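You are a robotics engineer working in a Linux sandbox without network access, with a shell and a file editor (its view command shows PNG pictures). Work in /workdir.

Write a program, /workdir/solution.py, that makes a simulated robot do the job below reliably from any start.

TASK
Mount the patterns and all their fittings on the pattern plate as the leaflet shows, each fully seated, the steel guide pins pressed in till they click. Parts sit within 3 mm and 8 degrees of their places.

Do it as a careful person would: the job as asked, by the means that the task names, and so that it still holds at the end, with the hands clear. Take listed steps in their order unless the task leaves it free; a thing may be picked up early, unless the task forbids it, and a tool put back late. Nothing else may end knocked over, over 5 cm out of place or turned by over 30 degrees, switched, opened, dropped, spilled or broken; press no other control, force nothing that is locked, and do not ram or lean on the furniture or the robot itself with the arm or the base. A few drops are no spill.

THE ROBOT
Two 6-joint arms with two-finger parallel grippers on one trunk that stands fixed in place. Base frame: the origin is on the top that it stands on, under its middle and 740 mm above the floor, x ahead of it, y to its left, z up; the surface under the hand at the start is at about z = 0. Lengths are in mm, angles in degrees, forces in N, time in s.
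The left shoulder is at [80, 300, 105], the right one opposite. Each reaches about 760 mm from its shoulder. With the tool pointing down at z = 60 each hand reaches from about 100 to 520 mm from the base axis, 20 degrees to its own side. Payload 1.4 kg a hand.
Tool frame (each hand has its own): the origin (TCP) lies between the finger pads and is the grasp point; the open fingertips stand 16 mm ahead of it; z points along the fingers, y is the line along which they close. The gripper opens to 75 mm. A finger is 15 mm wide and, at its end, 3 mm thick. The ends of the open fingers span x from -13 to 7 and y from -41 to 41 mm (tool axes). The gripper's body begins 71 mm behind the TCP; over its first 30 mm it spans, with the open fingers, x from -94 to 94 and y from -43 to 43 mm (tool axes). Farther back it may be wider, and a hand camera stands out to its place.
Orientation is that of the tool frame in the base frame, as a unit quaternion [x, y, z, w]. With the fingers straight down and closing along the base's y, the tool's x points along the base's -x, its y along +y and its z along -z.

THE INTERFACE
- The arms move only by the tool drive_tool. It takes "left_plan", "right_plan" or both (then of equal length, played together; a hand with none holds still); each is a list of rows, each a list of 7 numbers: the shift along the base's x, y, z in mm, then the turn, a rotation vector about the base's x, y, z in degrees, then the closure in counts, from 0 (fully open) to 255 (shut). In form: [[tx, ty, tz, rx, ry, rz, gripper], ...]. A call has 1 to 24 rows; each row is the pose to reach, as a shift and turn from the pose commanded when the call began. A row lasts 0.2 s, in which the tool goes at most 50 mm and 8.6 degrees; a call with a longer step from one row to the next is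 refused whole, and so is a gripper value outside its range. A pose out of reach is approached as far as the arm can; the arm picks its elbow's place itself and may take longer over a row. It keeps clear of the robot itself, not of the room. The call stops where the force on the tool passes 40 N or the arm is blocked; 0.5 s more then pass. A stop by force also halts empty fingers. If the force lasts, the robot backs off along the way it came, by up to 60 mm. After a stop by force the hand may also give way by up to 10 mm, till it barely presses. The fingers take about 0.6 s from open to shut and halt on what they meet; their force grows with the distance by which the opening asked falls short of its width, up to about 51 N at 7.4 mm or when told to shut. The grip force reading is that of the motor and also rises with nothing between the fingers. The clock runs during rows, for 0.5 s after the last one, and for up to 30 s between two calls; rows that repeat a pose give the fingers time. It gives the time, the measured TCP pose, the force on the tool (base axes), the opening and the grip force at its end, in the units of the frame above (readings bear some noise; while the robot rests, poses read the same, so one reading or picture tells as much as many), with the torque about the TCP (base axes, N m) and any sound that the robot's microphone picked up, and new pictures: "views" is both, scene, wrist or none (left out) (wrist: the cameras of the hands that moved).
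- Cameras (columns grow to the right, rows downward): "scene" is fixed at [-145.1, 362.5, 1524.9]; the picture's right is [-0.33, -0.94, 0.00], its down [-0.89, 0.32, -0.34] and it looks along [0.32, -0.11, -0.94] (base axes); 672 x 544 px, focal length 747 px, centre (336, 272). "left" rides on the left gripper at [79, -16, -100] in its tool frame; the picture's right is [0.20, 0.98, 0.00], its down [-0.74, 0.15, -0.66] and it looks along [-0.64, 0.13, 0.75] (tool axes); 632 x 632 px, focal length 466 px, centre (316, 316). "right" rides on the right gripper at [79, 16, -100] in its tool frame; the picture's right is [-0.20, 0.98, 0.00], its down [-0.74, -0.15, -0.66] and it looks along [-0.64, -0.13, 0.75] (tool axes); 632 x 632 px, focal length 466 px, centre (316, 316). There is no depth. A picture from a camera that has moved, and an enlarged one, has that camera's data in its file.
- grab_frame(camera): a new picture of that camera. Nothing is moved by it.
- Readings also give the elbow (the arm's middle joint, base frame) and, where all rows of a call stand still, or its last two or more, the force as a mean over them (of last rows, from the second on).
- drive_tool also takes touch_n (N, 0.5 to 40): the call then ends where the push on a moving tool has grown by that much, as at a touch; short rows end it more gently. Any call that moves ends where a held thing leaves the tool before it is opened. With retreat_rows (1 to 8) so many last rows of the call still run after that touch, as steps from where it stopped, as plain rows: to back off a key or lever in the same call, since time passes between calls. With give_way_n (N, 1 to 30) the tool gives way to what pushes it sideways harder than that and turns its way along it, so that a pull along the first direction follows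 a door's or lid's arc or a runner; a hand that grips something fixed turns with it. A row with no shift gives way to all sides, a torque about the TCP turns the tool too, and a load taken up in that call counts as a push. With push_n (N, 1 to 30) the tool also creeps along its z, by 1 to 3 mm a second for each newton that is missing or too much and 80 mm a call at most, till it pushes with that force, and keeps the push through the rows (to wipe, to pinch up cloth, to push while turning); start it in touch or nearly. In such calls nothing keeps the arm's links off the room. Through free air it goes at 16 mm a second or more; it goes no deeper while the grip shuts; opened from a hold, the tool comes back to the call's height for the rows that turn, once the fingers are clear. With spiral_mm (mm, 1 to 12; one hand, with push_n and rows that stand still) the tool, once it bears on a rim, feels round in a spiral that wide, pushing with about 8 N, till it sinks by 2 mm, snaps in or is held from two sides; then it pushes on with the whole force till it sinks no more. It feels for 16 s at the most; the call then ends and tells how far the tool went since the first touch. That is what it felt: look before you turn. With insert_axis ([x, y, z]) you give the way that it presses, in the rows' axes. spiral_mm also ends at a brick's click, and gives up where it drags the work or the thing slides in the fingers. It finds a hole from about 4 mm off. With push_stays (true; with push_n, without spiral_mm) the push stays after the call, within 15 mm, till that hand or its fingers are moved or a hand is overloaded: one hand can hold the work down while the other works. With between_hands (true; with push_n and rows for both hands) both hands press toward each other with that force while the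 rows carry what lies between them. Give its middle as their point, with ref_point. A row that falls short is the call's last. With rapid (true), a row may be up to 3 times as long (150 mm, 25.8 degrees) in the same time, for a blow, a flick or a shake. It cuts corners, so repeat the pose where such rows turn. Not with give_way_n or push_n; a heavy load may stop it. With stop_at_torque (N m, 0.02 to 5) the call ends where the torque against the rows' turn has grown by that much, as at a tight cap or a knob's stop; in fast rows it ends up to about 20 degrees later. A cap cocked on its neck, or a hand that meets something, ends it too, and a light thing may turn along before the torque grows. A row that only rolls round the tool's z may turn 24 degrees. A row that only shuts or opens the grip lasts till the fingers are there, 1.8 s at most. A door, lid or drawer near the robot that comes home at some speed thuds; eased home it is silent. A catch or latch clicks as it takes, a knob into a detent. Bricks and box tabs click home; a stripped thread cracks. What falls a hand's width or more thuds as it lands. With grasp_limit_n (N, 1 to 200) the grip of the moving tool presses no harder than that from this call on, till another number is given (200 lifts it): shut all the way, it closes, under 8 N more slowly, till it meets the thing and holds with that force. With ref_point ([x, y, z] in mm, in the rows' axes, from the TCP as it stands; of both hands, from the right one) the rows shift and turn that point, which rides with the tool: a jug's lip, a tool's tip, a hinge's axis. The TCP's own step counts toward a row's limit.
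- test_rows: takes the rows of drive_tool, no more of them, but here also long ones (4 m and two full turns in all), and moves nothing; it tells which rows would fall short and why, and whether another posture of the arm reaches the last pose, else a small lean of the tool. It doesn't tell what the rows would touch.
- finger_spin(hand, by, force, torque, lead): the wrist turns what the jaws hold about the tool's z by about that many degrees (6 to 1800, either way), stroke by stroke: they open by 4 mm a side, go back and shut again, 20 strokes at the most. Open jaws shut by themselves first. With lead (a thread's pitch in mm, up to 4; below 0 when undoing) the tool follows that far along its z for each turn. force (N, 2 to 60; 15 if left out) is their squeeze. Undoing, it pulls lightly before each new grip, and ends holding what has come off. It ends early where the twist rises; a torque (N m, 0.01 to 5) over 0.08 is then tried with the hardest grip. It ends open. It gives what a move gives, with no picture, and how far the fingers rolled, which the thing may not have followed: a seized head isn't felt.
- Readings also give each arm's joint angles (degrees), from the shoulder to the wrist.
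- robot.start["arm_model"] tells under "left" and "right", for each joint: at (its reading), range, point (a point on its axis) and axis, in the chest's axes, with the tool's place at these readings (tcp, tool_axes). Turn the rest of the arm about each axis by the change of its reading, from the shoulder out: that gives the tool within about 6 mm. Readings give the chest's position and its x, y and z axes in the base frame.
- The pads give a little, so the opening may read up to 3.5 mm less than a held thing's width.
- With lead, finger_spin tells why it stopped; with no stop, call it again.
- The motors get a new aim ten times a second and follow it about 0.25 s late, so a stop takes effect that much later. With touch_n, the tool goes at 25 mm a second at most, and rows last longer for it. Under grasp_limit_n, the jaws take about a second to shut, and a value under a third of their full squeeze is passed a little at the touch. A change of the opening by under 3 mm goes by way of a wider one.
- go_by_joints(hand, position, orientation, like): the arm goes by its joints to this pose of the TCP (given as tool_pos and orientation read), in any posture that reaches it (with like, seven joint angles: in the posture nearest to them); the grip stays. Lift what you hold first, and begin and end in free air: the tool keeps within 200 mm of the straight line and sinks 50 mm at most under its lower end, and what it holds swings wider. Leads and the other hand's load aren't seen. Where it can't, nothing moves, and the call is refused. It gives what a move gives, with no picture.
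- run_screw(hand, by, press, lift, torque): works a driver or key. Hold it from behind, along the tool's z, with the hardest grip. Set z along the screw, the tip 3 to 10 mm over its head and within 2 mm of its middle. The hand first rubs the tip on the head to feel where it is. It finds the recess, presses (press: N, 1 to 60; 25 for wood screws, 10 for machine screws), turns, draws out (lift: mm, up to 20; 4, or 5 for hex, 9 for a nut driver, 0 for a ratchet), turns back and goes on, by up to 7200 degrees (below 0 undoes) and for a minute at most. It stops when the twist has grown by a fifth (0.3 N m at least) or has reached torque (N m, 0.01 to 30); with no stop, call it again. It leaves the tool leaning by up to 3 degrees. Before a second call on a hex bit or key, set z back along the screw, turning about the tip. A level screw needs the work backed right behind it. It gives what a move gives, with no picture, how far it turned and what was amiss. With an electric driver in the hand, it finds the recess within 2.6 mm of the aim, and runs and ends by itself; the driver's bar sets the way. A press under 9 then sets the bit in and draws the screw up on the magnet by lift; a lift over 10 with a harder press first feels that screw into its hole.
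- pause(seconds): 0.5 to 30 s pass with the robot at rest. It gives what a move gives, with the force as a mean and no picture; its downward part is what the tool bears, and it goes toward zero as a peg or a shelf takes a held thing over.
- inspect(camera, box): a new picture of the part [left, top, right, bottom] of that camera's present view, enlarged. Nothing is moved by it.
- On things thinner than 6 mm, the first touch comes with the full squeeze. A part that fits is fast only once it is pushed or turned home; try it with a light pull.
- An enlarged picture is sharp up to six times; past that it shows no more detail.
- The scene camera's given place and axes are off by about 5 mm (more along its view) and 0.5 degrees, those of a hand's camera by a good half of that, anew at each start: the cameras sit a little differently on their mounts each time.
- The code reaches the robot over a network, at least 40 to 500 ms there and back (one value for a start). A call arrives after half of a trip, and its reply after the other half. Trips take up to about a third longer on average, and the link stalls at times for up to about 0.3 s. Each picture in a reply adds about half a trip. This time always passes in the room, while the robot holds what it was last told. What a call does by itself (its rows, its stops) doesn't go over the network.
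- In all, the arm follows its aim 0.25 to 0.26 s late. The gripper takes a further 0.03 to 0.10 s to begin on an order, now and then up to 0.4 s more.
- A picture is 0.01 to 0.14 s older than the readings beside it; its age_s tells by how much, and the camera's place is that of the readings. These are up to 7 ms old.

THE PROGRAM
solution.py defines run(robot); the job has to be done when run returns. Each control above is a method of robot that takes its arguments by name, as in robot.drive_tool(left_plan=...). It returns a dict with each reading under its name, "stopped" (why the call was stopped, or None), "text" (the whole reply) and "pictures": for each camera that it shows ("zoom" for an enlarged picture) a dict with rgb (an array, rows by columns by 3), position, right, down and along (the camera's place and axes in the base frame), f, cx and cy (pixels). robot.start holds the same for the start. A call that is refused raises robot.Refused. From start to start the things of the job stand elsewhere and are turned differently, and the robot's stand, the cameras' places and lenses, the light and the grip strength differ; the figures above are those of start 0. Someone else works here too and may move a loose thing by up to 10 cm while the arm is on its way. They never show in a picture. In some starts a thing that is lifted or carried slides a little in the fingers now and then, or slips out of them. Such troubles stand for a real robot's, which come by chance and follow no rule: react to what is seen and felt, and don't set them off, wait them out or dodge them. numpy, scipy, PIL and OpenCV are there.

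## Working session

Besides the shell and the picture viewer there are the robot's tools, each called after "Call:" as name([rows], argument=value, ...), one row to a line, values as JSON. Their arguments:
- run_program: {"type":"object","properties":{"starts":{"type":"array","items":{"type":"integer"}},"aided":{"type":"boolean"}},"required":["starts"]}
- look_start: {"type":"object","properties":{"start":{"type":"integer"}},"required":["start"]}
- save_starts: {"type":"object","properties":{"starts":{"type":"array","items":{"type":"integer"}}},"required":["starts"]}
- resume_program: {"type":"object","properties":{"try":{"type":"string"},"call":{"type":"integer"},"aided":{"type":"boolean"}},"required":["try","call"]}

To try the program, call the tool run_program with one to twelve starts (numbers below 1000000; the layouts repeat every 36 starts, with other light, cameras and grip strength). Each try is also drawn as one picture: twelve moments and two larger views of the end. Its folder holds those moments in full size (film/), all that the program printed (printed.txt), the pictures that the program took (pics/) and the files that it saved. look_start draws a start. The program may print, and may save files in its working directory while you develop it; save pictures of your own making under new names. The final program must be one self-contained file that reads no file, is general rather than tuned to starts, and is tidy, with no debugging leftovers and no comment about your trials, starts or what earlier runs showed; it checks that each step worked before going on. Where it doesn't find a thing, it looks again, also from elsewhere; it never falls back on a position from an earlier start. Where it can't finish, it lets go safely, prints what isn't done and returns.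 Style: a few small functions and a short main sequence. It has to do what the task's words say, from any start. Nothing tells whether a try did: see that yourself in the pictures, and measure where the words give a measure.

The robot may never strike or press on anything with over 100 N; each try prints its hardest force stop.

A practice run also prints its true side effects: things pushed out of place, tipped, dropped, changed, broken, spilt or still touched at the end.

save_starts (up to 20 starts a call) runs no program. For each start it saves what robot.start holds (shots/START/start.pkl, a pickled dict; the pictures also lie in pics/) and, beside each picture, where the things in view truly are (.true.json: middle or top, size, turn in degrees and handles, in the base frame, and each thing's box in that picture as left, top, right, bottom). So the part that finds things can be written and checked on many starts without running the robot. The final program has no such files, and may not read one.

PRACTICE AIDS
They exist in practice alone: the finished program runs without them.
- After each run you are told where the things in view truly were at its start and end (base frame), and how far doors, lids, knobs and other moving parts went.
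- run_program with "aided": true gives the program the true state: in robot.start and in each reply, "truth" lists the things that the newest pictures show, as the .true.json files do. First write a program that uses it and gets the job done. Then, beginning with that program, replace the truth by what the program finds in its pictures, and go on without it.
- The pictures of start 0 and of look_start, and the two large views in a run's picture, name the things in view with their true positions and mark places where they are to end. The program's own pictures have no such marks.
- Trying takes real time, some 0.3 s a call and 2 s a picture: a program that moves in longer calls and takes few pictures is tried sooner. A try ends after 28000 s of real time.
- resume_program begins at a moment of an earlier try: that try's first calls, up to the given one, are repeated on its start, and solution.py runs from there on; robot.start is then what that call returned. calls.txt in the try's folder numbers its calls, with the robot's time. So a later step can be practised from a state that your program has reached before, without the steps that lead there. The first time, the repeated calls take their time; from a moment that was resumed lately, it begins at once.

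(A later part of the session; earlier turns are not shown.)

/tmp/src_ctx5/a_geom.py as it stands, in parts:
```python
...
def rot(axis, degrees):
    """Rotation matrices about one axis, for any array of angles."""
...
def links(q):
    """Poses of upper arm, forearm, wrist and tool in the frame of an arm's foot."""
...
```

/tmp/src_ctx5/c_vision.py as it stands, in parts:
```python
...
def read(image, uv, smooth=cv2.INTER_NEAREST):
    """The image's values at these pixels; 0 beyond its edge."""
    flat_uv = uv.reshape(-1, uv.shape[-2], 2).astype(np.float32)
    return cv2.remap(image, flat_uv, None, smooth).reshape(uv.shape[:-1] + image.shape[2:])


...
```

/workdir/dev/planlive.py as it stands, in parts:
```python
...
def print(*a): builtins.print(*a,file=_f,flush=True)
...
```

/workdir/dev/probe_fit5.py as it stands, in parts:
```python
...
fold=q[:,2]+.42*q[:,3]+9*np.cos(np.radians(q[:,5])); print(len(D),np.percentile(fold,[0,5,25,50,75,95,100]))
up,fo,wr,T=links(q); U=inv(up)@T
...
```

```bash
cd /workdir; grep '==\|FAIL\|!!\|Error' runs/036_start8/out.txt | cut -c1-230
```

```text
== 1 [358. -74.]
  runner bar      [514. 128.  12.] | l c14.1 w18 t20/20 via [419. 408.] fold[ 90. 118.] el[59. 93.] !! | l c5.7 w18 t30/30 fold[120.  84.] el[95. 55.]  2.7s ask 0
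  gate block      [ 196. -346.    9.] | r c11.0 w26 t-10/-10 via [164. -15.] fold[168. 136.] el[135. 106.] !! | l c1.8 w18 t10/10 fold[136. 104.] el[109.  72.]  11.1s ask 4016
  core print      [ 173. -416.   16.] | r c2.3 w22 t-20/-20 fold[163.  98.] el[129.  74.] !!  26.3s ask 37060
== 4 [350. 195.]
  flange pattern  [169. 414.  17.] | l c0.7 w38 t-10/-10 fold[165. 126.] el[129.  99.] !!  26.5s ask 28060
  gate block      [ 148. -186.    9.] | r c14.4 w26 t-20/-20 via [264. -88.] fold[170. 142.] el[138. 118.] !! | l c2.6 w18 t20/20 fold[104. 133.] el[ 76. 109.]  12.8s ask 2012
  core print      [ 201. -219.   11.] LYING | r c11.7 w22 t43/-50 fold[174. 106.] el[151.  91.] !!  8.0s ask 4009
== 6 [350. -95.]
  sprue pin       [ 551. -509.   12.] LYING FAIL  2.3s ask 0
== 7 [350. 328.]
  runner bar      [504. 718.  12.] | l c17.2 w34 t45/45 via [298. 622.] fold[ 65. 130.] el[ 43. 116.] !! | l c0.3 w18 t-10/-10 fold[115. 138.] el[ 89. 118.]  2.2s ask 0
  gate block      [155. 239.   9.] | r c16.3 w18 t45/45 via [303. -25.] fold[ 89. 146.] el[ 66. 137.] !! | l c1.8 w18 t10/10 fold[113. 136.] el[ 86. 107.]  14.1s ask 15
== 8 [350.   2.]
  runner bar      [188. 395.  12.] | l c8.7 w34 t20/20 fold[167.  80.] el[143.  45.] !!  5.7s ask 5009
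  gate block      [ 189. -399.    9.] | r c3.8 w18 t0/0 fold[169. 125.] el[143.  92.] !!  7.1s ask 8017
  riser pin       [ 141. -312.   31.] FAIL  7.2s ask 10
== 10 [354. 230.]
  runner bar      [603. 680.  12.] | ASKEWl c27.5 w18 t45/45 via [199. 639.] fold[ 63. 122.] el[41. 97.] !! | l c0.0 w18 t0/0 fold[123. 139.] el[100. 116.]  1.3s ask 0
  gate block      [197. 270.   9.] | r c15.6 w26 t40/40 via [153. 105.] fold[ 88. 135.] el[ 69. 124.] !! | l c2.6 w18 t0/0 fold[158. 144.] el[129. 111.]  15.6s ask 4023
  core print      [148. 264.  16.] FAIL  20.7s ask 38
== 11 [350. 150.]
  gate block      [ 139. -223.    9.] | ASKEWl c20.7 w18 t45/45 fold[ 97. 138.] el[ 77. 125.] !!  9.0s ask 15
== 12 [344. -90.]
  runner bar      [182. 380.  12.] | l c17.0 w34 t-10/-10 via [453. 257.] fold[168. 110.] el[135.  84.] !! | l c6.0 w18 t30/30 fold[120.  81.] el[97. 52.]  26.3s ask 10060
  riser pin       [ 159. -324.   31.] FAIL  16.5s ask 3039
== 13 [346. 220.]
  gate block      [ 134. -252.    9.] FAIL  4.2s ask 5
== 14 [356. 128.]
  flange pattern  [144. 178.  17.] | l c2.0 w38 t0/0 fold[171. 119.] el[140.  86.] !!  19.7s ask 18060
  riser pin       [ 132. -144.   31.] | r c1.1 w28 t10/10 fold[165. 112.] el[139.  77.] !!  19.7s ask 53060
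== 15 [356. 218.]
  gate block      [ 646. -110.    9.] | ASKEWr c16.5 w18 t45/45 fold[57. 88.] el[29. 64.] !!  2.1s ask 0
== 20 [246. 104.]
  flange pattern  [166. 450.  17.] | l c0.3 w38 t0/0 fold[164. 143.] el[132. 113.] !!  19.8s ask 58065
  bearing pattern [-34. 212.  25.] FAIL  8.0s ask 7016
  gate block      [445. -72.   9.] | l c14.0 w18 t20/20 via [363. 369.] fold[ 81. 147.] el[ 47. 125.] !! | l c2.6 w18 t0/0 fold[135. 160.] el[103. 129.]  2.3s ask 0
  riser pin       [ -19. -259.   31.] FAIL  22.0s ask 55073
== 22 [ 348. -184.]
  sprue base      [ 676. -531.   12.] | r c8.7 w46 t45/45 fold[ 60. 154.] el[ 37. 140.] !!  0.3s ask 0
  gate block      [ 188. -385.    9.] | r c9.5 w18 t-10/-10 via [ 263. -521.] fold[171. 137.] el[142. 108.] !! | r c1.8 w18 t10/10 fold[141. 126.] el[116.  97.]  6.9s ask 5016
  core print      [ 118. -227.   16.] FAIL  14.6s ask 31
```

```bash
cd /workdir; python3 - <<'E'
exec(open('/workdir/dev/probe_fit5.py').read().split('up,fo')[0])
q=q.copy(); q[:,0]=0; T=links(q)[3]; P=T[:,:3,3]; r=np.hypot(P[:,0],P[:,1]); a=np.degrees(np.arctan2(P[:,1],P[:,0]))
R=rot(Z,-a)@T[:,:3,:3]
np.set_printoptions(precision=2,suppress=True)
d=norm(P-(20,0,105),axis=1)
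for i in np.argsort(r)[:45]: print(q[i].round(),'r',r[i].round(),'z',P[i,2].round(),'d',d[i].round(),'zaxis',R[i,:,2],'yaxis',R[i,:,1],'fold',fold[i].round())
E
```

```text
Counter({("the arm would meet the robot's body", np.False_): 337, ('', np.False_): 21, ('joint 4 at its end (1 is at the shoulder)', np.True_): 1, ("the arm can't take that pose from this posture", np.True_): 1})
337 [166.2 169.2 173.3 176.8 181.3 186.5 193.3]
[  0.  41. 140.  59. -16.   1.] r 53.0 z -22.0 d 135.0 zaxis [-0.17  0.86 -0.48] yaxis [0.96 0.26 0.11] fold 173.0
[  0.  36. 137.  67.  -5.  31.] r 53.0 z -3.0 d 115.0 zaxis [-0.58  0.65 -0.5 ] yaxis [ 0.81  0.42 -0.41] fold 173.0
[  0.  29. 134.  73.  -3.  13.] r 54.0 z 23.0 d 90.0 zaxis [-0.78  0.33 -0.54] yaxis [ 0.48  0.86 -0.17] fold 174.0
[  0. -14. 171.  34. -11. -84.] r 55.0 z -81.0 d 190.0 zaxis [-0.23  0.14 -0.96] yaxis [-0.97 -0.11  0.21] fold 186.0
[  0.  -3. 169.  35.  -2.  78.] r 58.0 z -75.0 d 186.0 zaxis [-0.17  0.3  -0.94] yaxis [ 0.69 -0.64 -0.33] fold 185.0
[  0.  27. 139.  66.   2.  56.] r 59.0 z -14.0 d 126.0 zaxis [-0.7   0.37 -0.61] yaxis [ 0.71  0.23 -0.67] fold 172.0
[  0.  22. 131.  83.   4.  16.] r 62.0 z 57.0 d 64.0 zaxis [-0.83 -0.06 -0.56] yaxis [ 0.12  0.96 -0.27] fold 174.0
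[  0.  -0. 152.  53.  11. -19.] r 66.0 z -15.0 d 131.0 zaxis [-0.19 -0.42 -0.89] yaxis [-0.9   0.44 -0.02] fold 183.0
[  0.   1. 152.  51.  -6. -49.] r 66.0 z -31.0 d 144.0 zaxis [-0.42  0.   -0.91] yaxis [-0.79  0.48  0.37] fold 179.0
[  0.  17. 140.  61.  -8. -14.] r 68.0 z -8.0 d 123.0 zaxis [-0.58  0.23 -0.78] yaxis [0.05 0.97 0.25] fold 174.0
[  0.  17. 132.  78.  -8. -21.] r 69.0 z 44.0 d 78.0 zaxis [-0.7   0.23 -0.67] yaxis [-0.04  0.93  0.36] fold 174.0
[  0.   2. 165.  28.   9. -40.] r 73.0 z -75.0 d 190.0 zaxis [-0.06 -0.28 -0.96] yaxis [-1.    0.05  0.05] fold 184.0
[  0.  11. 139.  75.  13.  96.] r 74.0 z 4.0 d 115.0 zaxis [-0.7  -0.18 -0.69] yaxis [ 0.71 -0.14 -0.69] fold 170.0
[  0.   4. 159.  45.   2. -87.] r 74.0 z -58.0 d 174.0 zaxis [-0.32 -0.33 -0.89] yaxis [-0.7  -0.54  0.46] fold 178.0
[  0.  -1. 137.  74. -13. -25.] r 76.0 z 46.0 d 82.0 zaxis [-0.41  0.35 -0.84] yaxis [-0.01  0.92  0.39] fold 176.0
[  0.  10. 147.  59.  12. -33.] r 77.0 z -3.0 d 126.0 zaxis [-0.24 -0.55 -0.8 ] yaxis [-0.97  0.16  0.18] fold 179.0
[  0.   9. 134.  77. -10. -58.] r 78.0 z 35.0 d 91.0 zaxis [-0.66  0.13 -0.74] yaxis [-0.62  0.48  0.63] fold 172.0
[  0.  10. 136.  74. -13. -65.] r 79.0 z 18.0 d 105.0 zaxis [-0.63  0.22 -0.74] yaxis [-0.63  0.4   0.66] fold 171.0
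[  0.   2. 138.  80.  29.  74.] r 80.0 z 45.0 d 88.0 zaxis [-0.19 -0.72 -0.66] yaxis [ 0.4   0.56 -0.73] fold 175.0
[  0.  33. 140.  64.  -8.  69.] r 81.0 z -22.0 d 145.0 zaxis [-0.42  0.73 -0.54] yaxis [ 0.63 -0.2  -0.75] fold 170.0
[  0. -30. 133.  82.  12.  25.] r 82.0 z 101.0 d 62.0 zaxis [-0.04 -0.23 -0.97] yaxis [ 0.22  0.95 -0.23] fold 175.0
[  0.  20. 143.  59. -14.  26.] r 82.0 z -10.0 d 134.0 zaxis [-0.28  0.62 -0.73] yaxis [ 0.95  0.28 -0.13] fold 176.0
[  0.   1. 144.  65.  11.  74.] r 82.0 z -5.0 d 126.0 zaxis [-0.51 -0.13 -0.85] yaxis [ 0.83  0.17 -0.53] fold 174.0
[  0.  27. 133.  64.  -5.   7.] r 82.0 z -10.0 d 131.0 zaxis [-0.66  0.27 -0.71] yaxis [ 0.39  0.92 -0.02] fold 169.0
[  0.   2. 142.  66. -21. -54.] r 83.0 z 10.0 d 114.0 zaxis [-0.33  0.49 -0.81] yaxis [-0.39  0.71  0.59] fold 175.0
[   0.   24.  136.   76.  -28. -100.] r 83.0 z -6.0 d 130.0 zaxis [-0.4   0.77 -0.49] yaxis [-0.61  0.17  0.77] fold 166.0
[  0.  25. 134.  75. -26. -32.] r 83.0 z 30.0 d 101.0 zaxis [-0.29  0.8  -0.53] yaxis [0.47 0.6  0.65] fold 173.0
[  0. -14. 145.  75. -33. -53.] r 83.0 z 47.0 d 92.0 zaxis [ 0.17  0.63 -0.75] yaxis [-0.01  0.77  0.64] fold 182.0
[  0.   4. 151.  50. -27. -35.] r 84.0 z -25.0 d 147.0 zaxis [ 0.    0.59 -0.81] yaxis [0.19 0.79 0.58] fold 180.0
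[  0.   1. 165.  33.  15. -47.] r 84.0 z -59.0 d 181.0 zaxis [ 0.08 -0.4  -0.91] yaxis [-0.93 -0.35  0.07] fold 185.0
[  0.  -6. 136.  85. -29. -72.] r 85.0 z 67.0 d 79.0 zaxis [-0.15  0.68 -0.72] yaxis [-0.45  0.6   0.66] fold 174.0
[   0.   11.  135.   85.  -26. -106.] r 86.0 z 33.0 d 99.0 zaxis [-0.46  0.67 -0.58] yaxis [-0.75  0.06  0.66] fold 168.0
[  0.  43. 144.  57.  22. -31.] r 86.0 z -16.0 d 148.0 zaxis [ 0.21 -0.89 -0.41] yaxis [-0.88 -0.36  0.32] fold 175.0
[  0.  13. 140.  75.  35.  60.] r 87.0 z 31.0 d 105.0 zaxis [-0.   -0.83 -0.56] yaxis [-0.05  0.56 -0.83] fold 176.0
[  0. -27. 140.  78. -25. -60.] r 87.0 z 67.0 d 79.0 zaxis [ 0.02  0.46 -0.89] yaxis [-0.53  0.75  0.38] fold 178.0
[  0.   3. 140.  74.  24.  93.] r 88.0 z 13.0 d 115.0 zaxis [-0.4  -0.56 -0.73] yaxis [ 0.78  0.2  -0.59] fold 171.0
[  0.  -9. 134.  84. -26. -24.] r 89.0 z 92.0 d 75.0 zaxis [-0.06  0.61 -0.79] yaxis [0.41 0.74 0.54] fold 177.0
[  0. -12. 155.  50.   5.  65.] r 90.0 z -30.0 d 153.0 zaxis [-0.24 -0.01 -0.97] yaxis [ 0.96  0.15 -0.24] fold 180.0
[  0.  37. 134.  65.  28.  28.] r 91.0 z -14.0 d 142.0 zaxis [-0.22 -0.84 -0.5 ] yaxis [-0.57  0.53 -0.63] fold 169.0
[  0. -50. 132.  84.  27.  32.] r 92.0 z 135.0 d 82.0 zaxis [ 0.45 -0.23 -0.86] yaxis [ 0.04  0.97 -0.23] fold 174.0
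[  0.  -3. 142.  70. -19. -90.] r 92.0 z 8.0 d 121.0 zaxis [-0.42  0.37 -0.83] yaxis [-0.87  0.11  0.48] fold 172.0
[  0. -20. 155.  54.  13.  70.] r 92.0 z -17.0 d 142.0 zaxis [-0.16 -0.22 -0.96] yaxis [ 0.93  0.31 -0.22] fold 181.0
[  0. -26. 149.  62. -22. -39.] r 92.0 z 24.0 d 110.0 zaxis [ 0.06  0.38 -0.92] yaxis [-0.26  0.9   0.35] fold 182.0
[  0. -25. 138.  78.  26.  30.] r 93.0 z 84.0 d 80.0 zaxis [ 0.11 -0.46 -0.88] yaxis [-0.11  0.88 -0.47] fold 178.0
[  0.  39. 142.  64.  16. -77.] r 93.0 z -18.0 d 151.0 zaxis [-0.07 -0.91 -0.4 ] yaxis [-0.38 -0.35  0.86] fold 171.0
```

```bash
cd /workdir; ls; wc -l src/*; cat build.sh; cat src/a_geom.py src/d_arm.py
```

```text
build.sh
dev
mont.py
pics
runs
shots
solution.py
src
start0
v
  105 src/a_geom.py
  196 src/b_shapes.py
  264 src/c_vision.py
  200 src/d_arm.py
   94 src/e_room.py
  203 src/f_survey.py
  182 src/g_find.py
  163 src/h_plan.py
  209 src/i_handle.py
  126 src/j_main.py
 1742 total
#!/bin/bash
# build.sh            final;   build.sh dev/run1.py [snapshot file]   dev
cd /workdir
if [ $# = 0 ]; then cat src/*.py | grep -v '#DBG' > solution.py
else cat src/*.py dev/tap.py dev/main.py $1 > solution.py
  if [ -n "$2" ]; then n=$(basename $2 .pkl | sed 's/snap_//'); echo "RESUME = ($n, '$(base64 -w0 $2)')" >> solution.py; fi
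fi
python3 -c "import ast;ast.parse(open('solution.py').read())" && wc -l solution.py
"""Mount the patterns and their fittings on the pattern plate, in the leaflet's order.

Lengths are in mm and angles in degrees. A pose is a 4 x 4 matrix; joints are
(yaw, shoulder, elbow, wrist pitch, wrist swing, roll).
"""
from collections import Counter
from dataclasses import dataclass, replace
from functools import cache, cached_property
from itertools import chain, islice, product

import cv2
import numpy as np
from numpy.linalg import inv, norm
from scipy.optimize import least_squares
from scipy.spatial import ConvexHull
from scipy.spatial.transform import Rotation

# ---------------------------------------------------------------- geometry

X, Y, Z = 0, 1, 2


def rot(axis, degrees):
    """Rotation matrices about one axis, for any array of angles."""
    angle = np.radians(degrees)
    i, j = (axis + 1) % 3, (axis + 2) % 3
    R = np.zeros(np.shape(angle) + (3, 3))
    R[..., axis, axis] = 1
    R[..., i, i] = R[..., j, j] = np.cos(angle)
    R[..., j, i], R[..., i, j] = np.sin(angle), -np.sin(angle)
    return R


def pose(p=(0, 0, 0), R=np.eye(3)):
    T = np.zeros(np.broadcast_shapes(np.shape(R)[:-2], np.shape(p)[:-1]) + (4, 4))
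    T[..., :3, :3], T[..., :3, 3], T[..., 3, 3] = R, p, 1
    return T


def flat(x, y, z=0, yaw=0):
    return pose((x, y, z), rot(Z, yaw))


def lifted(T, dz):
    return pose(np.multiply.outer(dz, (0, 0, 1))) @ T


def apply(T, points):
    return np.asarray(points, float) @ np.swapaxes(T[..., :3, :3], -1, -2) + T[..., None, :3, 3]


def twist(d):
    """The pose of a shift and a rotation vector."""
    d = np.asarray(d, float)
    return pose(d[..., :3], Rotation.from_rotvec(d[..., 3:], degrees=True).as_matrix())


def untwist(T):
    return np.concatenate([T[..., :3, 3], Rotation.from_matrix(T[..., :3, :3]).as_rotvec(degrees=True)], -1)


def gap(A, B):
    """Shift and turn from pose A to pose B, in the axes they are given in."""
    return untwist(pose(B[..., :3, 3] - A[..., :3, 3], B[..., :3, :3] @ np.swapaxes(A[..., :3, :3], -1, -2)))


def yaw_of(T):
    return np.degrees(np.arctan2(T[0, 1] * -1, T[1, 1]))


# -------------------------------------------------------------- kinematics

SHOULDER, UPPER_ARM, FOREARM, WRIST, HAND = (20, 0, 105), 264, (-60, 0, 245), 74, (44, 0, 166.3)


def links(q):
    """Poses of upper arm, forearm, wrist and tool in the frame of an arm's foot."""
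    q = np.asarray(q, float)
    upper = pose(R=rot(Z, q[..., 0])) @ pose(SHOULDER, rot(Y, q[..., 1]))
    fore = upper @ pose((0, 0, UPPER_ARM), rot(Y, q[..., 2]))
    wrist = fore @ pose(FOREARM, rot(Y, q[..., 3]))
    return upper, fore, wrist, wrist @ pose((0, 0, WRIST), rot(X, q[..., 4]) @ rot(Z, q[..., 5])) @ pose(HAND)


def joints_for(T):
    """Joints that put the tool at T, in the frame of an arm's foot; NaN where it is too far."""
    R = T[..., :3, :3]
    w = T[..., :3, 3] - R @ HAND
    yaw = np.degrees(np.arctan2(w[..., 1], w[..., 0]))
    M = rot(Z, -yaw) @ R
    pitch = np.arctan2(M[..., 0, 2], M[..., 2, 2]) % (2 * np.pi)
    r = np.hypot(w[..., 0], w[..., 1]) - SHOULDER[0] - WRIST * np.sin(pitch)
    z = w[..., 2] - SHOULDER[2] - WRIST * np.cos(pitch)
    fore = norm(FOREARM)
    cosine = (r * r + z * z - UPPER_ARM ** 2 - fore ** 2) / (2 * UPPER_ARM * fore)
    bend = np.arccos(np.where(abs(cosine) < 1, cosine, np.nan))
    shoulder = np.arctan2(r, z) - np.arctan2(fore * np.sin(bend), UPPER_ARM + fore * np.cos(bend))
    elbow = bend + np.arctan2(-FOREARM[0], FOREARM[2])
    swing, roll = np.arcsin(np.clip(-M[..., 1, 2], -1, 1)), np.arctan2(M[..., 1, 0], M[..., 1, 1])
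    return np.degrees(np.stack([np.radians(yaw), shoulder, elbow, pitch - shoulder - elbow, swing, roll], -1))


def pointing(yaw, tilt):
    """Fingers down, leaning by tilt toward the heading yaw, and closing across it."""
    return rot(Z, yaw) @ rot(Y, 180 - np.asarray(tilt))


# -------------------------------------------------------------------- arms

STIFFNESS = np.array([1.4, 1.4, 1.4, 0.175, 0.175, 0.175])  # of the joints, in N m per degree
TREMBLE = np.array([0.5, 1.2, -1.7, 1.1, 0.6, 0.6])  # a swing of the aim that breaks their friction
TUCKED = np.array([0, -20, 85, 70, 0, 0])
FOLDED = np.array([0, -30, 75, 75, 0, 0])
SAFE_FOLD, MOST_FOLD = 163, 188  # between these, the hand may or may not meet its own arm
WIDE_OPEN = 75
RANDOM = np.random.default_rng(0)


class Failure(Exception):
    """A step did not work; it may be tried again."""


def camera_pose(picture):
    axes = np.array([picture["right"], picture["down"], picture["along"]]).T
    return pose(picture["position"], Rotation.from_matrix(axes).as_matrix())


def column(x, y, radius, bottom, top):
    return lathe((radius, bottom), (radius, top))[::3] + (x, y, 0)


def fold(q):
    """How far the hand is folded back toward its own arm."""
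    return q[..., 2] + 0.42 * q[..., 3] + 9 * np.cos(np.radians(q[..., 5]))


class Arm:
    """One arm, with the errors of its foot, its joints and its camera mount as far as they are known."""

    def __init__(self, robot, name):
        self.robot, self.name = robot, name
        self.side = 1 if name == "left" else -1
        self.foot = pose((60, 300 * self.side, 0))
        self.low = np.array([-160 - 12 * self.side, -88, 24, -86, -87, -117])
        self.high = np.array([160 - 12 * self.side, 116, 173, 86, 87, 117])
        self.shunned = []  # joint settings of moves that went wrong
        model = robot.start["arm_model"][name]
        tool = pose(np.add(model["tcp"], robot.start["chest position"]), np.transpose(model["tool_axes"]))
        self.lens = robot.start["pictures"][name]
        self.mount = twist(untwist(inv(tool) @ camera_pose(self.lens)))
        self.errors = np.zeros(18)
        self.note(robot.start)
        self.aim, self.rest, self.opening = self.q, self.q, WIDE_OPEN
        self.held = None  # the thing in the hand
        self.taken = self.hold = np.eye(4)  # its pose in the tool frame: as it was taken, and as last seen
        self.proof = 0  # on how many points of its outline that rests

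    def note(self, reply):
        a, s = reply[self.name + "_joint angles"], self.side
        self.q = np.array([-s * a[0], a[1], a[3], a[4], s * (90 - a[5]), -s * a[6]])
        self.refine(pose(reply[self.name + "_tool_pos"], links(self.q)[3][:3, :3]))
        self.width = reply[self.name + "_grip_width"]
        self.reply = reply

    def refine(self, tool):
        """Work out the joints from a reading of the tool's pose, which is finer than their own."""
        q = joints_for(inv(self.foot) @ tool)
        self.q = self.q if np.isnan(q).any() else q

    def frames(self, q, errors=None):
        errors = self.errors if errors is None else errors
        return [self.foot @ twist(errors[:6]) @ T for T in links(q + errors[6:12])]

    def tool(self, q=None):
        return self.frames(self.q if q is None else q)[3]

    def camera(self, q, errors=None):
        errors = self.errors if errors is None else errors
        return self.frames(q, errors)[3] @ self.mount @ twist(errors[12:])

    def joints(self, T, spare=3):
        """Joint readings at which the tool is truly at T; NaN where it can't be."""
        q = joints_for(inv(self.foot @ twist(self.errors[:6])) @ T) - self.errors[6:12]
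        return np.where((self.leeway(q) > spare).all(-1, keepdims=True), q, np.nan)

    def leeway(self, q):
        """How far each joint is from its limit, and last how far the fold is."""
        return np.concatenate([np.minimum(q - self.low, self.high - q), MOST_FOLD - fold(q)[..., None]], -1)

    def may_fold(self, way, spare):
        """Ask the robot whether the arm can go through these joint settings, with its elbow bent a little more."""
        outward = (self.side * 70, 0, 0, 0, 0, 0)
        way = way * (0, 1, 1, 1, 1, 1) + outward + (0, 0, spare, 0, 0, 0)
        lead = [self.aim, np.r_[self.aim[0], FOLDED[1:]], FOLDED + outward, way[0] - (0, 0, 35, 0, 0, 0), way[0]]
        rows = np.vstack([blend(lead, np.linspace(0.2, 3.8, 19)), way])
        return "fall short" not in self.robot.test_rows(**self.rows(rows))["text"]

    def rows(self, path):
        closure = np.clip(3.4 * (WIDE_OPEN - self.opening), 0, 255)
        return {self.name + "_plan": np.c_[gap(links(self.aim)[3], links(path)[3]), np.full(len(path), closure)].tolist()}

    def solids(self, q):
        """Rough solids round the arm, for what it hides and what it may bump."""
        upper, fore, wrist, tool = self.frames(q)
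        return [apply(upper, column(0, 0, 55, -45, 300)), apply(fore, column(-35, 0, 62, -35, 270)),
                apply(wrist, column(0, 0, 50, -30, 95)), apply(tool, column(-44, 0, 36, -200, -95)),
                apply(tool, column(88, -18 * self.side, 20, -132, -96))]

    def drive(self, path):
        """Send the joints through the path, a row for each entry."""
        for first in range(0, len(path), 24):
            rows = path[first:first + 24]
            self.note(self.robot.drive_tool(**self.rows(rows)))
            halted = self.reply["stopped"] or f" {len(rows)} (row " in self.reply["text"]
            self.aim = self.q if halted else rows[-1]
            if self.held and self.width < 6:
                raise Failure("it slipped out of the fingers")
            if halted:
                raise Failure("the arm was stopped short")

    def follow(self, *legs, speed=40, rest=2):
        """Run along joint paths one after the other, easing in and out of each."""
        rows, start = [], self.aim
        for leg in legs:
            leg = np.vstack([start, leg])
            dense = blend(leg, np.linspace(0, len(leg) - 1, 200))
            T = links(dense)[3]
            steps = gap(T[:-1], T[1:])
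            loads = [norm(steps[:, :3], axis=1) / speed, norm(steps[:, 3:], axis=1) / 7, abs(np.diff(dense, axis=0)).max(1) / 7]
            effort = np.cumsum(np.r_[0, np.max(loads, 0) + 1e-6])
            ramp = np.arange(int(effort[-1] + 1.2) + (2 if effort[-1] > 1 else 0))
            pace = np.minimum(np.minimum(ramp, ramp[::-1]) + 1, 3)
            rows.append(blend(dense, np.interp(np.cumsum(pace) / pace.sum() * effort[-1], effort, np.arange(200))))
            start = leg[-1]
        self.drive(np.vstack(rows + [start] * rest))

    def line(self, T, shares):
        """Joints on the straight way from the aim to T."""
        here = self.tool(self.aim)
        steps = gap(here, T) * shares[:, None]
        path = self.joints(pose(here[:3, 3] + steps[:, :3], twist(steps)[:, :3, :3] @ here[:3, :3]), 0)
        if np.isnan(path).any():
            raise Failure("the hand can't reach there")
        return path

    def glide(self, *poses):
        """Move the tool straight through some poses."""
        for T in poses:
            self.follow(self.line(T, np.linspace(0.2, 1, 5)), rest=0)

    def withdraw(self):
        """Lift the tool a little: straight up where the arm can, else by folding it."""
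        try:
            self.glide(lifted(self.tool(), 30))
        except Failure:
            self.follow(self.q + (TUCKED - self.q) * (0, 0.12, 0.04, 0.06, 0, 0))

    def creep(self, T, moving=3, strong=2, fading=10):
        """Move the tool to T over some rows, with a tremble that is strong at first and then fades."""
        rows = np.arange(strong + fading)
        swing = (-1) ** rows * np.interp(rows, (strong, rows[-1]), (1, 0))
        self.drive(self.line(T, np.minimum((rows + 1) / moving, 1)) + np.outer(swing, TREMBLE))

    def settle(self, T, tolerance, tries=3):
        """Creep to T in free air, and learn from where the arm comes to rest how far it sags."""
        for _ in range(tries):
            self.creep(T)
            miss = gap(self.tool(), T)
            print("      settle", miss)  #DBG
            self.aim = self.aim + (self.q - self.aim) * (0.9 if norm(miss[:3]) > 2 else 0.6)
            if norm(miss[:3] * (1, 1, 0.7)) < tolerance:
                return

    def pressing(self, T, point, force):
        """The aim with which the tool, held up at T, presses straight down at a point."""
        q = self.joints(T, 0)
        levers = (apply(self.tool(q + 0.01 * np.eye(6)) @ inv(T), [point])[:, 0, Z] - point[Z]) / np.radians(10)
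        return self.tool(q - force * levers / STIFFNESS)

    def grip(self, opening):
        self.opening = opening
        self.drive(np.array([self.aim] * 2))

    def blank_view(self, q):
        """What the open hand's camera would have before it with these joints, but for the picture."""
        view = View(self.lens, self.camera(q))
        view.paint(view.open, apply(self.tool(q), gripper_solids(WIDE_OPEN)), 0)
        return view

    def look(self, others=()):
        """A picture of the hand's camera, in which the robot itself is masked."""
        picture = self.robot.grab_frame(camera=self.name)["pictures"][self.name]
        self.refine(camera_pose(picture) @ inv(self.mount))
        view = View(picture, self.camera(self.q))
        view.arm, view.q = self, self.q
        if self.held:
            self.held.pose = self.tool() @ self.hold
        view.paint(view.open, apply(self.tool(), gripper_solids(self.width)), 0, 3)
        view.paint(view.open, self.solids(self.q)[:1] + list(others), 0)
        return view


def blend(path, at):
    """Points of a path at fractional indices."""
    return np.stack([np.interp(at, np.arange(len(path)), values) for values in np.transpose(path)], -1)
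```

```bash
cd /workdir; cat src/e_room.py src/h_plan.py
```

```text
# --------------------------------------------------------------- obstacles

MAP_CORNER, MAP_SIZE = np.array([-400, -1000]), (2000, 1400)
MAST = [column(0, 0, 55, 0, 50), column(0, 0, 42, 50, 130)] + [column(-20 * k, 0, 32, 100 + 54 * k, 170 + 60 * k) for k in range(11)]
FEET = [column(60, y, 48, 0, 150) for y in (300, -300)]


def surface(solid, step):
    """Points on the sides of a solid that is given as two rectangles."""
    rings = []
    for share in np.linspace(0, 1, 2 + int(norm(solid[0] - solid[1], axis=1).min() / step)):
        ring = (solid[0] + share * (solid[1] - solid[0]))[[0, 1, 3, 2]]
        rings += [ring, between(ring, *along(ring, step))]
    return np.vstack(rings)


def gripper_probes(opening):
    """Points on the fingertips, and on the rest of the gripper."""
    solids = gripper_solids(opening)
    underside = np.insert(grid((-90, 0, 15), (-40, 40, 16)), 2, -59, 1)
    return np.vstack([surface(s, 5) for s in solids[[0, 2]]]), np.vstack([surface(s, 14) for s in solids[[1, 3, 4]]] + [underside])


class Room:
    """The heights of all that stands on the table."""

    def __init__(self, solids):
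        self.solids, self.maps = sorted(solids, key=lambda s: s[:, Z].max()), {}

    def heights(self, margin, rise):
        if (margin, rise) not in self.maps:
            self.maps[margin, rise] = heights = np.full(MAP_SIZE, min(rise, 8), np.int16)
            for solid in self.solids:
                corners = np.round((solid[hull(solid[:, :2]), :2] - MAP_CORNER) * 4).astype(np.int32)
                top = int(np.ceil(solid[:, Z].max() + rise))
                cv2.fillConvexPoly(heights, corners, top, shift=2)
                cv2.polylines(heights, [corners], True, top, int(2 * margin), shift=2)
        return self.maps[margin, rise]

    def headroom(self, points, margin, rise):
        """By how much each set of points could sink and still keep a margin to the sides and a rise above all."""
        cells = (np.nan_to_num(points[..., :2]) - MAP_CORNER + 0.5).astype(int).clip(0, (MAP_SIZE[1] - 1, MAP_SIZE[0] - 1))
        return (points[..., Z] - self.heights(margin, rise)[cells[..., Y], cells[..., X]]).min(-1)

    def clear(self, points, margin, rise=None):
        return self.headroom(points, margin, margin if rise is None else rise) >= 0

    def admits(self, arm, q, opening, margin, load=None, rise=None):
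        """For each set of joints, whether the arm and its load (points in the tool frame) keep the margin."""
        good = ~np.isnan(q).any(-1)
        tips, rest = gripper_probes(opening)
        for points, extra, above_all in ((tips, 0, rise), (load, 0, rise), (rest, 2, None)):
            if points is not None and good.any():
                good[good] = self.clear(apply(arm.tool(q[good]), points), margin + extra, above_all)
        if good.any():
            good[good] = self.clear(np.concatenate(arm.solids(q[good])[1:], -2), margin + 2)
        return good


def routes(arm, start, goal):
    """Joint paths from start to goal, the low ones first and then ever higher and wider ones."""
    def raised(q, share):
        return q + share * (TUCKED - q) * (0, 1, 1, 1, 0.5, 0)

    yield [goal]
    ends = arm.tool(np.array([start, goal]))
    for rise in (0, 20, 45, 80):
        yield [*arm.joints(lifted(ends, ends[:, Z, 3].max() + rise - ends[:, Z, 3])), goal]
    for share in (0.1, 0.2, 0.35, 0.6, 1):
        yield [raised((start + goal) / 2, share), goal]
        yield [raised(start, share), raised(goal, share), goal]
    for _ in range(40):
        yield [raised(q, RANDOM.uniform(0.1, 1)) + RANDOM.normal(0, (8, 8, 8, 8, 20, 20)) for q in (start, goal)] + [goal]


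def find_route(arm, room, goal, load=None):
    """The corners of a path that keeps well clear of everything once it has left its ends."""
    for margin, leeway in ((16, 5), (8, 5), (3, 5), (8, 30), (8, 70)):
        for route in routes(arm, arm.q, goal):
            corners = np.vstack([arm.q, route])
            if not (arm.leeway(corners[1:-1]) > 0).all() or (fold(corners[1:-1]) > SAFE_FOLD).any():
                continue
            lengths = np.r_[0, np.cumsum(abs(np.diff(corners, axis=0)) @ (9, 8, 6, 4, 3, 1.5) + 1)]
            path = blend(corners, np.interp(np.arange(0, lengths[-1], 18), lengths, np.arange(len(corners))))
            place = arm.tool(path)[:, :3, 3]
            gone, left = norm(place - place[0], axis=1), norm(place - place[-1], axis=1)
            checked = ((gone > leeway) | (place[:, Z] < place[0, Z] - 5)) & (left > 5)
            near = np.minimum(gone, left) < 30
            if room.admits(arm, path[checked & ~near], arm.opening, margin, load).all() \
                    and room.admits(arm, path[checked & near], arm.opening, 2, load).all():
                return corners[1:]
    raise Failure("no free way for the arm")


# ---------------------------------------------------------------- planning

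PAD = np.array([-2, 0, 10])  # the middle of the fingertips' pads
ALL_ROUND = range(0, 360, 15)
TILTS = [-90, -60, -50, -45, *range(-40, 41, 10), 45, 50, 55, 60, 75, 90]
SPARE = 14  # by how much the fingers open beyond what they take
HOVER = 45

# Where a part may be taken, the best first: x of the place, width, heights of the fingertips, headings of the hand,
# shifts along the heading.
GRIPS = {
    "sprue base": [(0, 46, (6, 9, 12), ALL_ROUND, (0,))],
    "runner bar": [(6, 18, (6, 9), (180,), (0, -14, 14, -40, 40)), (6, 18, (6, 9), (0,), (0, -14, 14, -40, 40)),
                   (53.5, 34, (6, 9, 12), ALL_ROUND, (0,))],
    "gate block": [(0, 18, (6, 8, 10), (90, 270), (0, -2, 2, -4, 4)), (0, 26, (4, 7, 9), (0, 180), (0, -3, 3))],
    "flange pattern": [(0, 38, (20, 22), ALL_ROUND, (0,)), (0, 52, (6,), (0, 180), (0,))],
    "wheel pattern": [(0, 56, (8, 12, 15), ALL_ROUND, (0,))],
    "bearing pattern": [(0, 30, (26, 33), (0, 180), (0,)), (0, 48, (22, 24), (90, 270), (0,))],
    "lever pattern": [(-22.5, 34, (19.5, 21), ALL_ROUND, (0,))],
    "core print": [(0, 22, (13, 16, 19), ALL_ROUND, (0, -4, 4))],
    "sprue pin": [(0, 24, (38, 50, 27, 63), ALL_ROUND, (0, -4, 4))],
    "riser pin": [(0, 28, (28, 37, 20), ALL_ROUND, (0, -4, 4))],
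    "guide pin": [(0, 16, (27, 36, 20), ALL_ROUND, (0, -4, 4))],
}


@dataclass
class Grasps:
    tools: np.ndarray  # the tool's poses in the part's frame
    holds: np.ndarray  # the same once the fingers, if they came askew, have squared the part
    askew: np.ndarray
    widths: np.ndarray
    openings: np.ndarray
    drawbacks: np.ndarray
    family: np.ndarray  # the same for grasps that the part's symmetry makes alike


@cache
def grasps(kind):
    shape, rows = SHAPES[kind], []
    for k, (x, width, heights, headings, shifts) in enumerate(GRIPS[kind]):
        for variant, (height, shift, tilt) in enumerate(product(heights, shifts, TILTS)):
            drawback = 2 * k + 0.4 * heights.index(height) + 0.25 * shifts.index(shift) + (shift / 25) ** 2
            for heading, askew in product(headings, (0, -18, 18, -32, 32) if 30 <= tilt <= 50 and headings is not ALL_ROUND else (0,)):
                rows.append((x, height, shift, heading, askew, tilt, width, drawback + abs(askew) / 2,
                             (k * 1000 + variant) * 360 + heading % (shape.symmetry or 1)))
    x, height, shift, heading, askew, tilt, width, drawback, family = np.array(rows).T
    height = height + abs(rot(Y, tilt)[:, Z]) @ (7, 0, 6)
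    pads = np.c_[x, 0 * x, height] + rot(Z, heading)[:, :, X] * shift[:, None]
    tools, holds = (pose(pads, pointing(heading + turn, tilt)) @ pose(-PAD) for turn in (askew, 0))
    opening = np.minimum(width + SPARE + 30 * (askew != 0), WIDE_OPEN)
    itself, free = Room([solid + (0, 0, 200) for solid in shape.solids]), np.ones(len(rows), bool)
    for poses, gaps in ((holds, width + 8), (tools, opening)):
        for w in set(gaps):
            free[gaps == w] &= itself.clear(apply(lifted(poses[gaps == w], 200), np.vstack(gripper_probes(w))), 1)
    return Grasps(*(a[free] for a in (tools, holds, askew != 0, width, opening, drawback)), np.unique(family[free], return_inverse=True)[1])


def above(T, height, straight=15):
    """A tool pose over T: straight up at first, and then drawn back a little if the hand leans."""
    return pose(T[..., :3, Z] * (1, 1, 0) * -0.6 * max(height - straight, 0) + (0, 0, height)) @ T


def hover_height(thing):
    return max(HOVER, thing.corners[:, Z].max() - thing.pose[Z, 3] - 10)


def vouched(arm, way, cost, questions):
    """The costs of some grasps; of those that fold the arm far, only the ones that the robot has vouched for."""
    folds = fold(way).max(0)
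    unsure = np.isfinite(cost) & (folds > SAFE_FOLD)
    sure = np.where(unsure, np.inf, cost)
    for _ in range(questions):
        if not unsure.any() or cost[unsure].min() > sure.min() + 4:
            break
        k = np.where(unsure, cost, np.inf).argmin()
        fine = arm.may_fold(way[::-1, k], 2.5)
        alike = unsure & (abs(way[0] - way[0, k]).max(1) < 7) & ((folds < folds[k] + 0.5) if fine else (folds > folds[k] - 1))
        sure[alike], unsure[alike] = cost[alike] if fine else np.inf, False
    return sure


def effort(arm, room, thing, T, which=True, questions=0):
    """How awkward each of the chosen grasps is with the thing at T; infinite where it can't be done."""
    options = grasps(thing.kind)
    cost, tools = np.full(len(options.tools), np.inf), T @ options.tools
    which = which & (abs(tools[:, Z, Y]) < 0.2) & (tools[:, Z, Z] < -0.5)
    tools, openings, askew = tools[which], options.openings[which], options.askew[which]
    way = arm.joints(np.array([above(tools, height) for height in (0, 15, hover_height(replace(thing, pose=T)))]), 4)
    q = way[0] + 0 * way.sum(0)
    swept = apply(tools[askew] @ inv(options.holds[which][askew]), thing.shape.probes)
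    q[np.flatnonzero(askew)[~room.clear(swept * (1, 1, 0) + (0, 0, 9), 6)]] = np.nan
    tight = np.full(len(q), np.inf)
    for opening in set(openings):
        free = (openings == opening) & ~np.isnan(q[:, 0])
        for margin, drawback in ((2, 3), (4, 1.5), (7, 0.5), (12, 0)):
            free[free] = room.admits(arm, q[free], opening, margin, rise=1)
            tight[free] = drawback
    lean = np.degrees(np.arccos(-tools[:, Z, Z].clip(-1, 1)))
    cramped = (1 - arm.leeway(way).min(0) / (20, 20, 35, 15, 25, 18, 30)).clip(0) ** 2 @ (4, 4, 5, 4, 4, 4, 8)
    shunned = sum(6 * np.exp(-norm((q - setting) / (8, 8, 12, 15, 15, 30), axis=1) ** 2) for setting in arm.shunned)
    leaning = (lean / (18 if thing.kind == "guide pin" else 30)) ** 2 + (q[:, 4] / 50) ** 2
    total = np.nan_to_num(tight + cramped + shunned + leaning, nan=np.inf, posinf=np.inf)
    cost[which] = vouched(arm, way, total + options.drawbacks[which], questions) - options.drawbacks[which]
    return cost


@dataclass
class Move:
    cost: float
    arm: Arm
    grasp: int
    target: np.ndarray  # where the thing goes
    final: bool = False


def best_move(arm, thing, taking, target, placing):
    """The cheapest pair of like grasps for taking a thing and for setting it down at the target."""
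    options = grasps(thing.kind)
    placing, cheapest = np.where(options.askew, np.inf, placing), np.full(len(placing), np.inf)
    np.minimum.at(cheapest, options.family, placing)
    total = taking + options.drawbacks + cheapest[options.family]
    take = total.argmin()
    place = np.where(options.family == options.family[take], placing, np.inf).argmin()
    return Move(total[take], arm, take, target @ options.holds[place] @ inv(options.holds[take]))


def kin(kind, cost, most=12):
    """The grasps that are like one of the cheapest."""
    options = grasps(kind)
    ranked = options.family[np.argsort(cost + options.drawbacks)[:np.isfinite(cost).sum()]]
    return np.isin(options.family, list(dict.fromkeys(ranked))[:most])


def waypoints(bench, thing, goal, takers, placers, count=40):
    """Poses on free parts of the table in which a thing may be set down to be taken anew."""
    room, stances = bench.room(without=thing), thing.shape.stances[:1 + (thing.pose[Z, Z] < 0.5)]
    spots = np.insert(RANDOM.uniform((150, bench.table[0, Y] + 90), (560, bench.table[1, Y] - 90), (3000, 2)), 2, 0, 1)
    poses = pose(spots, rot(Z, RANDOM.uniform(0, 360, len(spots)))) @ np.array(stances)[RANDOM.integers(len(stances), size=len(spots))]
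    poses = poses[room.clear(apply(poses, thing.shape.probes) * (1, 1, 0) + (0, 0, 9), 30)]
    strain = sum(np.min([abs(norm(poses[:, :2, 3] - arm.foot[:2, 3], axis=1) - 340).clip(60) for arm in arms or bench.arms], 0)
                 for arms in (takers, placers))
    detour = sum(norm(poses[:, :2, 3] - T[:2, 3], axis=1) for T in (thing.pose, goal))
    return poses[np.argsort(strain + detour / 8 + RANDOM.uniform(0, 100, len(poses)))[:count]]


def plan(bench, thing, goal):
    """The next move that brings a thing to its goal, or to where it can be taken anew."""
    rooms = {arm: bench.room(arm, thing) for arm in bench.arms}
    taking, placing = ({arm: effort(arm, rooms[arm], thing, T, questions=60) for arm in rooms} for T in (thing.pose, lifted(goal, 2)))
    best = min((replace(best_move(arm, thing, taking[arm], goal, placing[arm]), final=True) for arm in rooms), key=lambda m: m.cost)
    if best.cost > 12:
        useful = {arm: kin(thing.kind, taking[arm]) | kin(thing.kind, placing[arm]) for arm in rooms}
        able = [[arm for arm in rooms if costs[arm].min() < 10] for costs in (taking, placing)]
        for T in waypoints(bench, thing, goal, *able):
            there = {arm: effort(arm, rooms[arm], thing, T, useful[arm]) for arm in rooms}
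            first = min((best_move(arm, thing, taking[arm], T, there[arm]) for arm in rooms), key=lambda m: m.cost)
            onward = min(best_move(arm, thing, there[arm], goal, placing[arm]).cost for arm in rooms)
            first.cost += 6 + min(onward, 30 + norm(T[:2, 3] - goal[:2, 3]) / 20)
            best = min(best, first, key=lambda m: m.cost)
    return best
```

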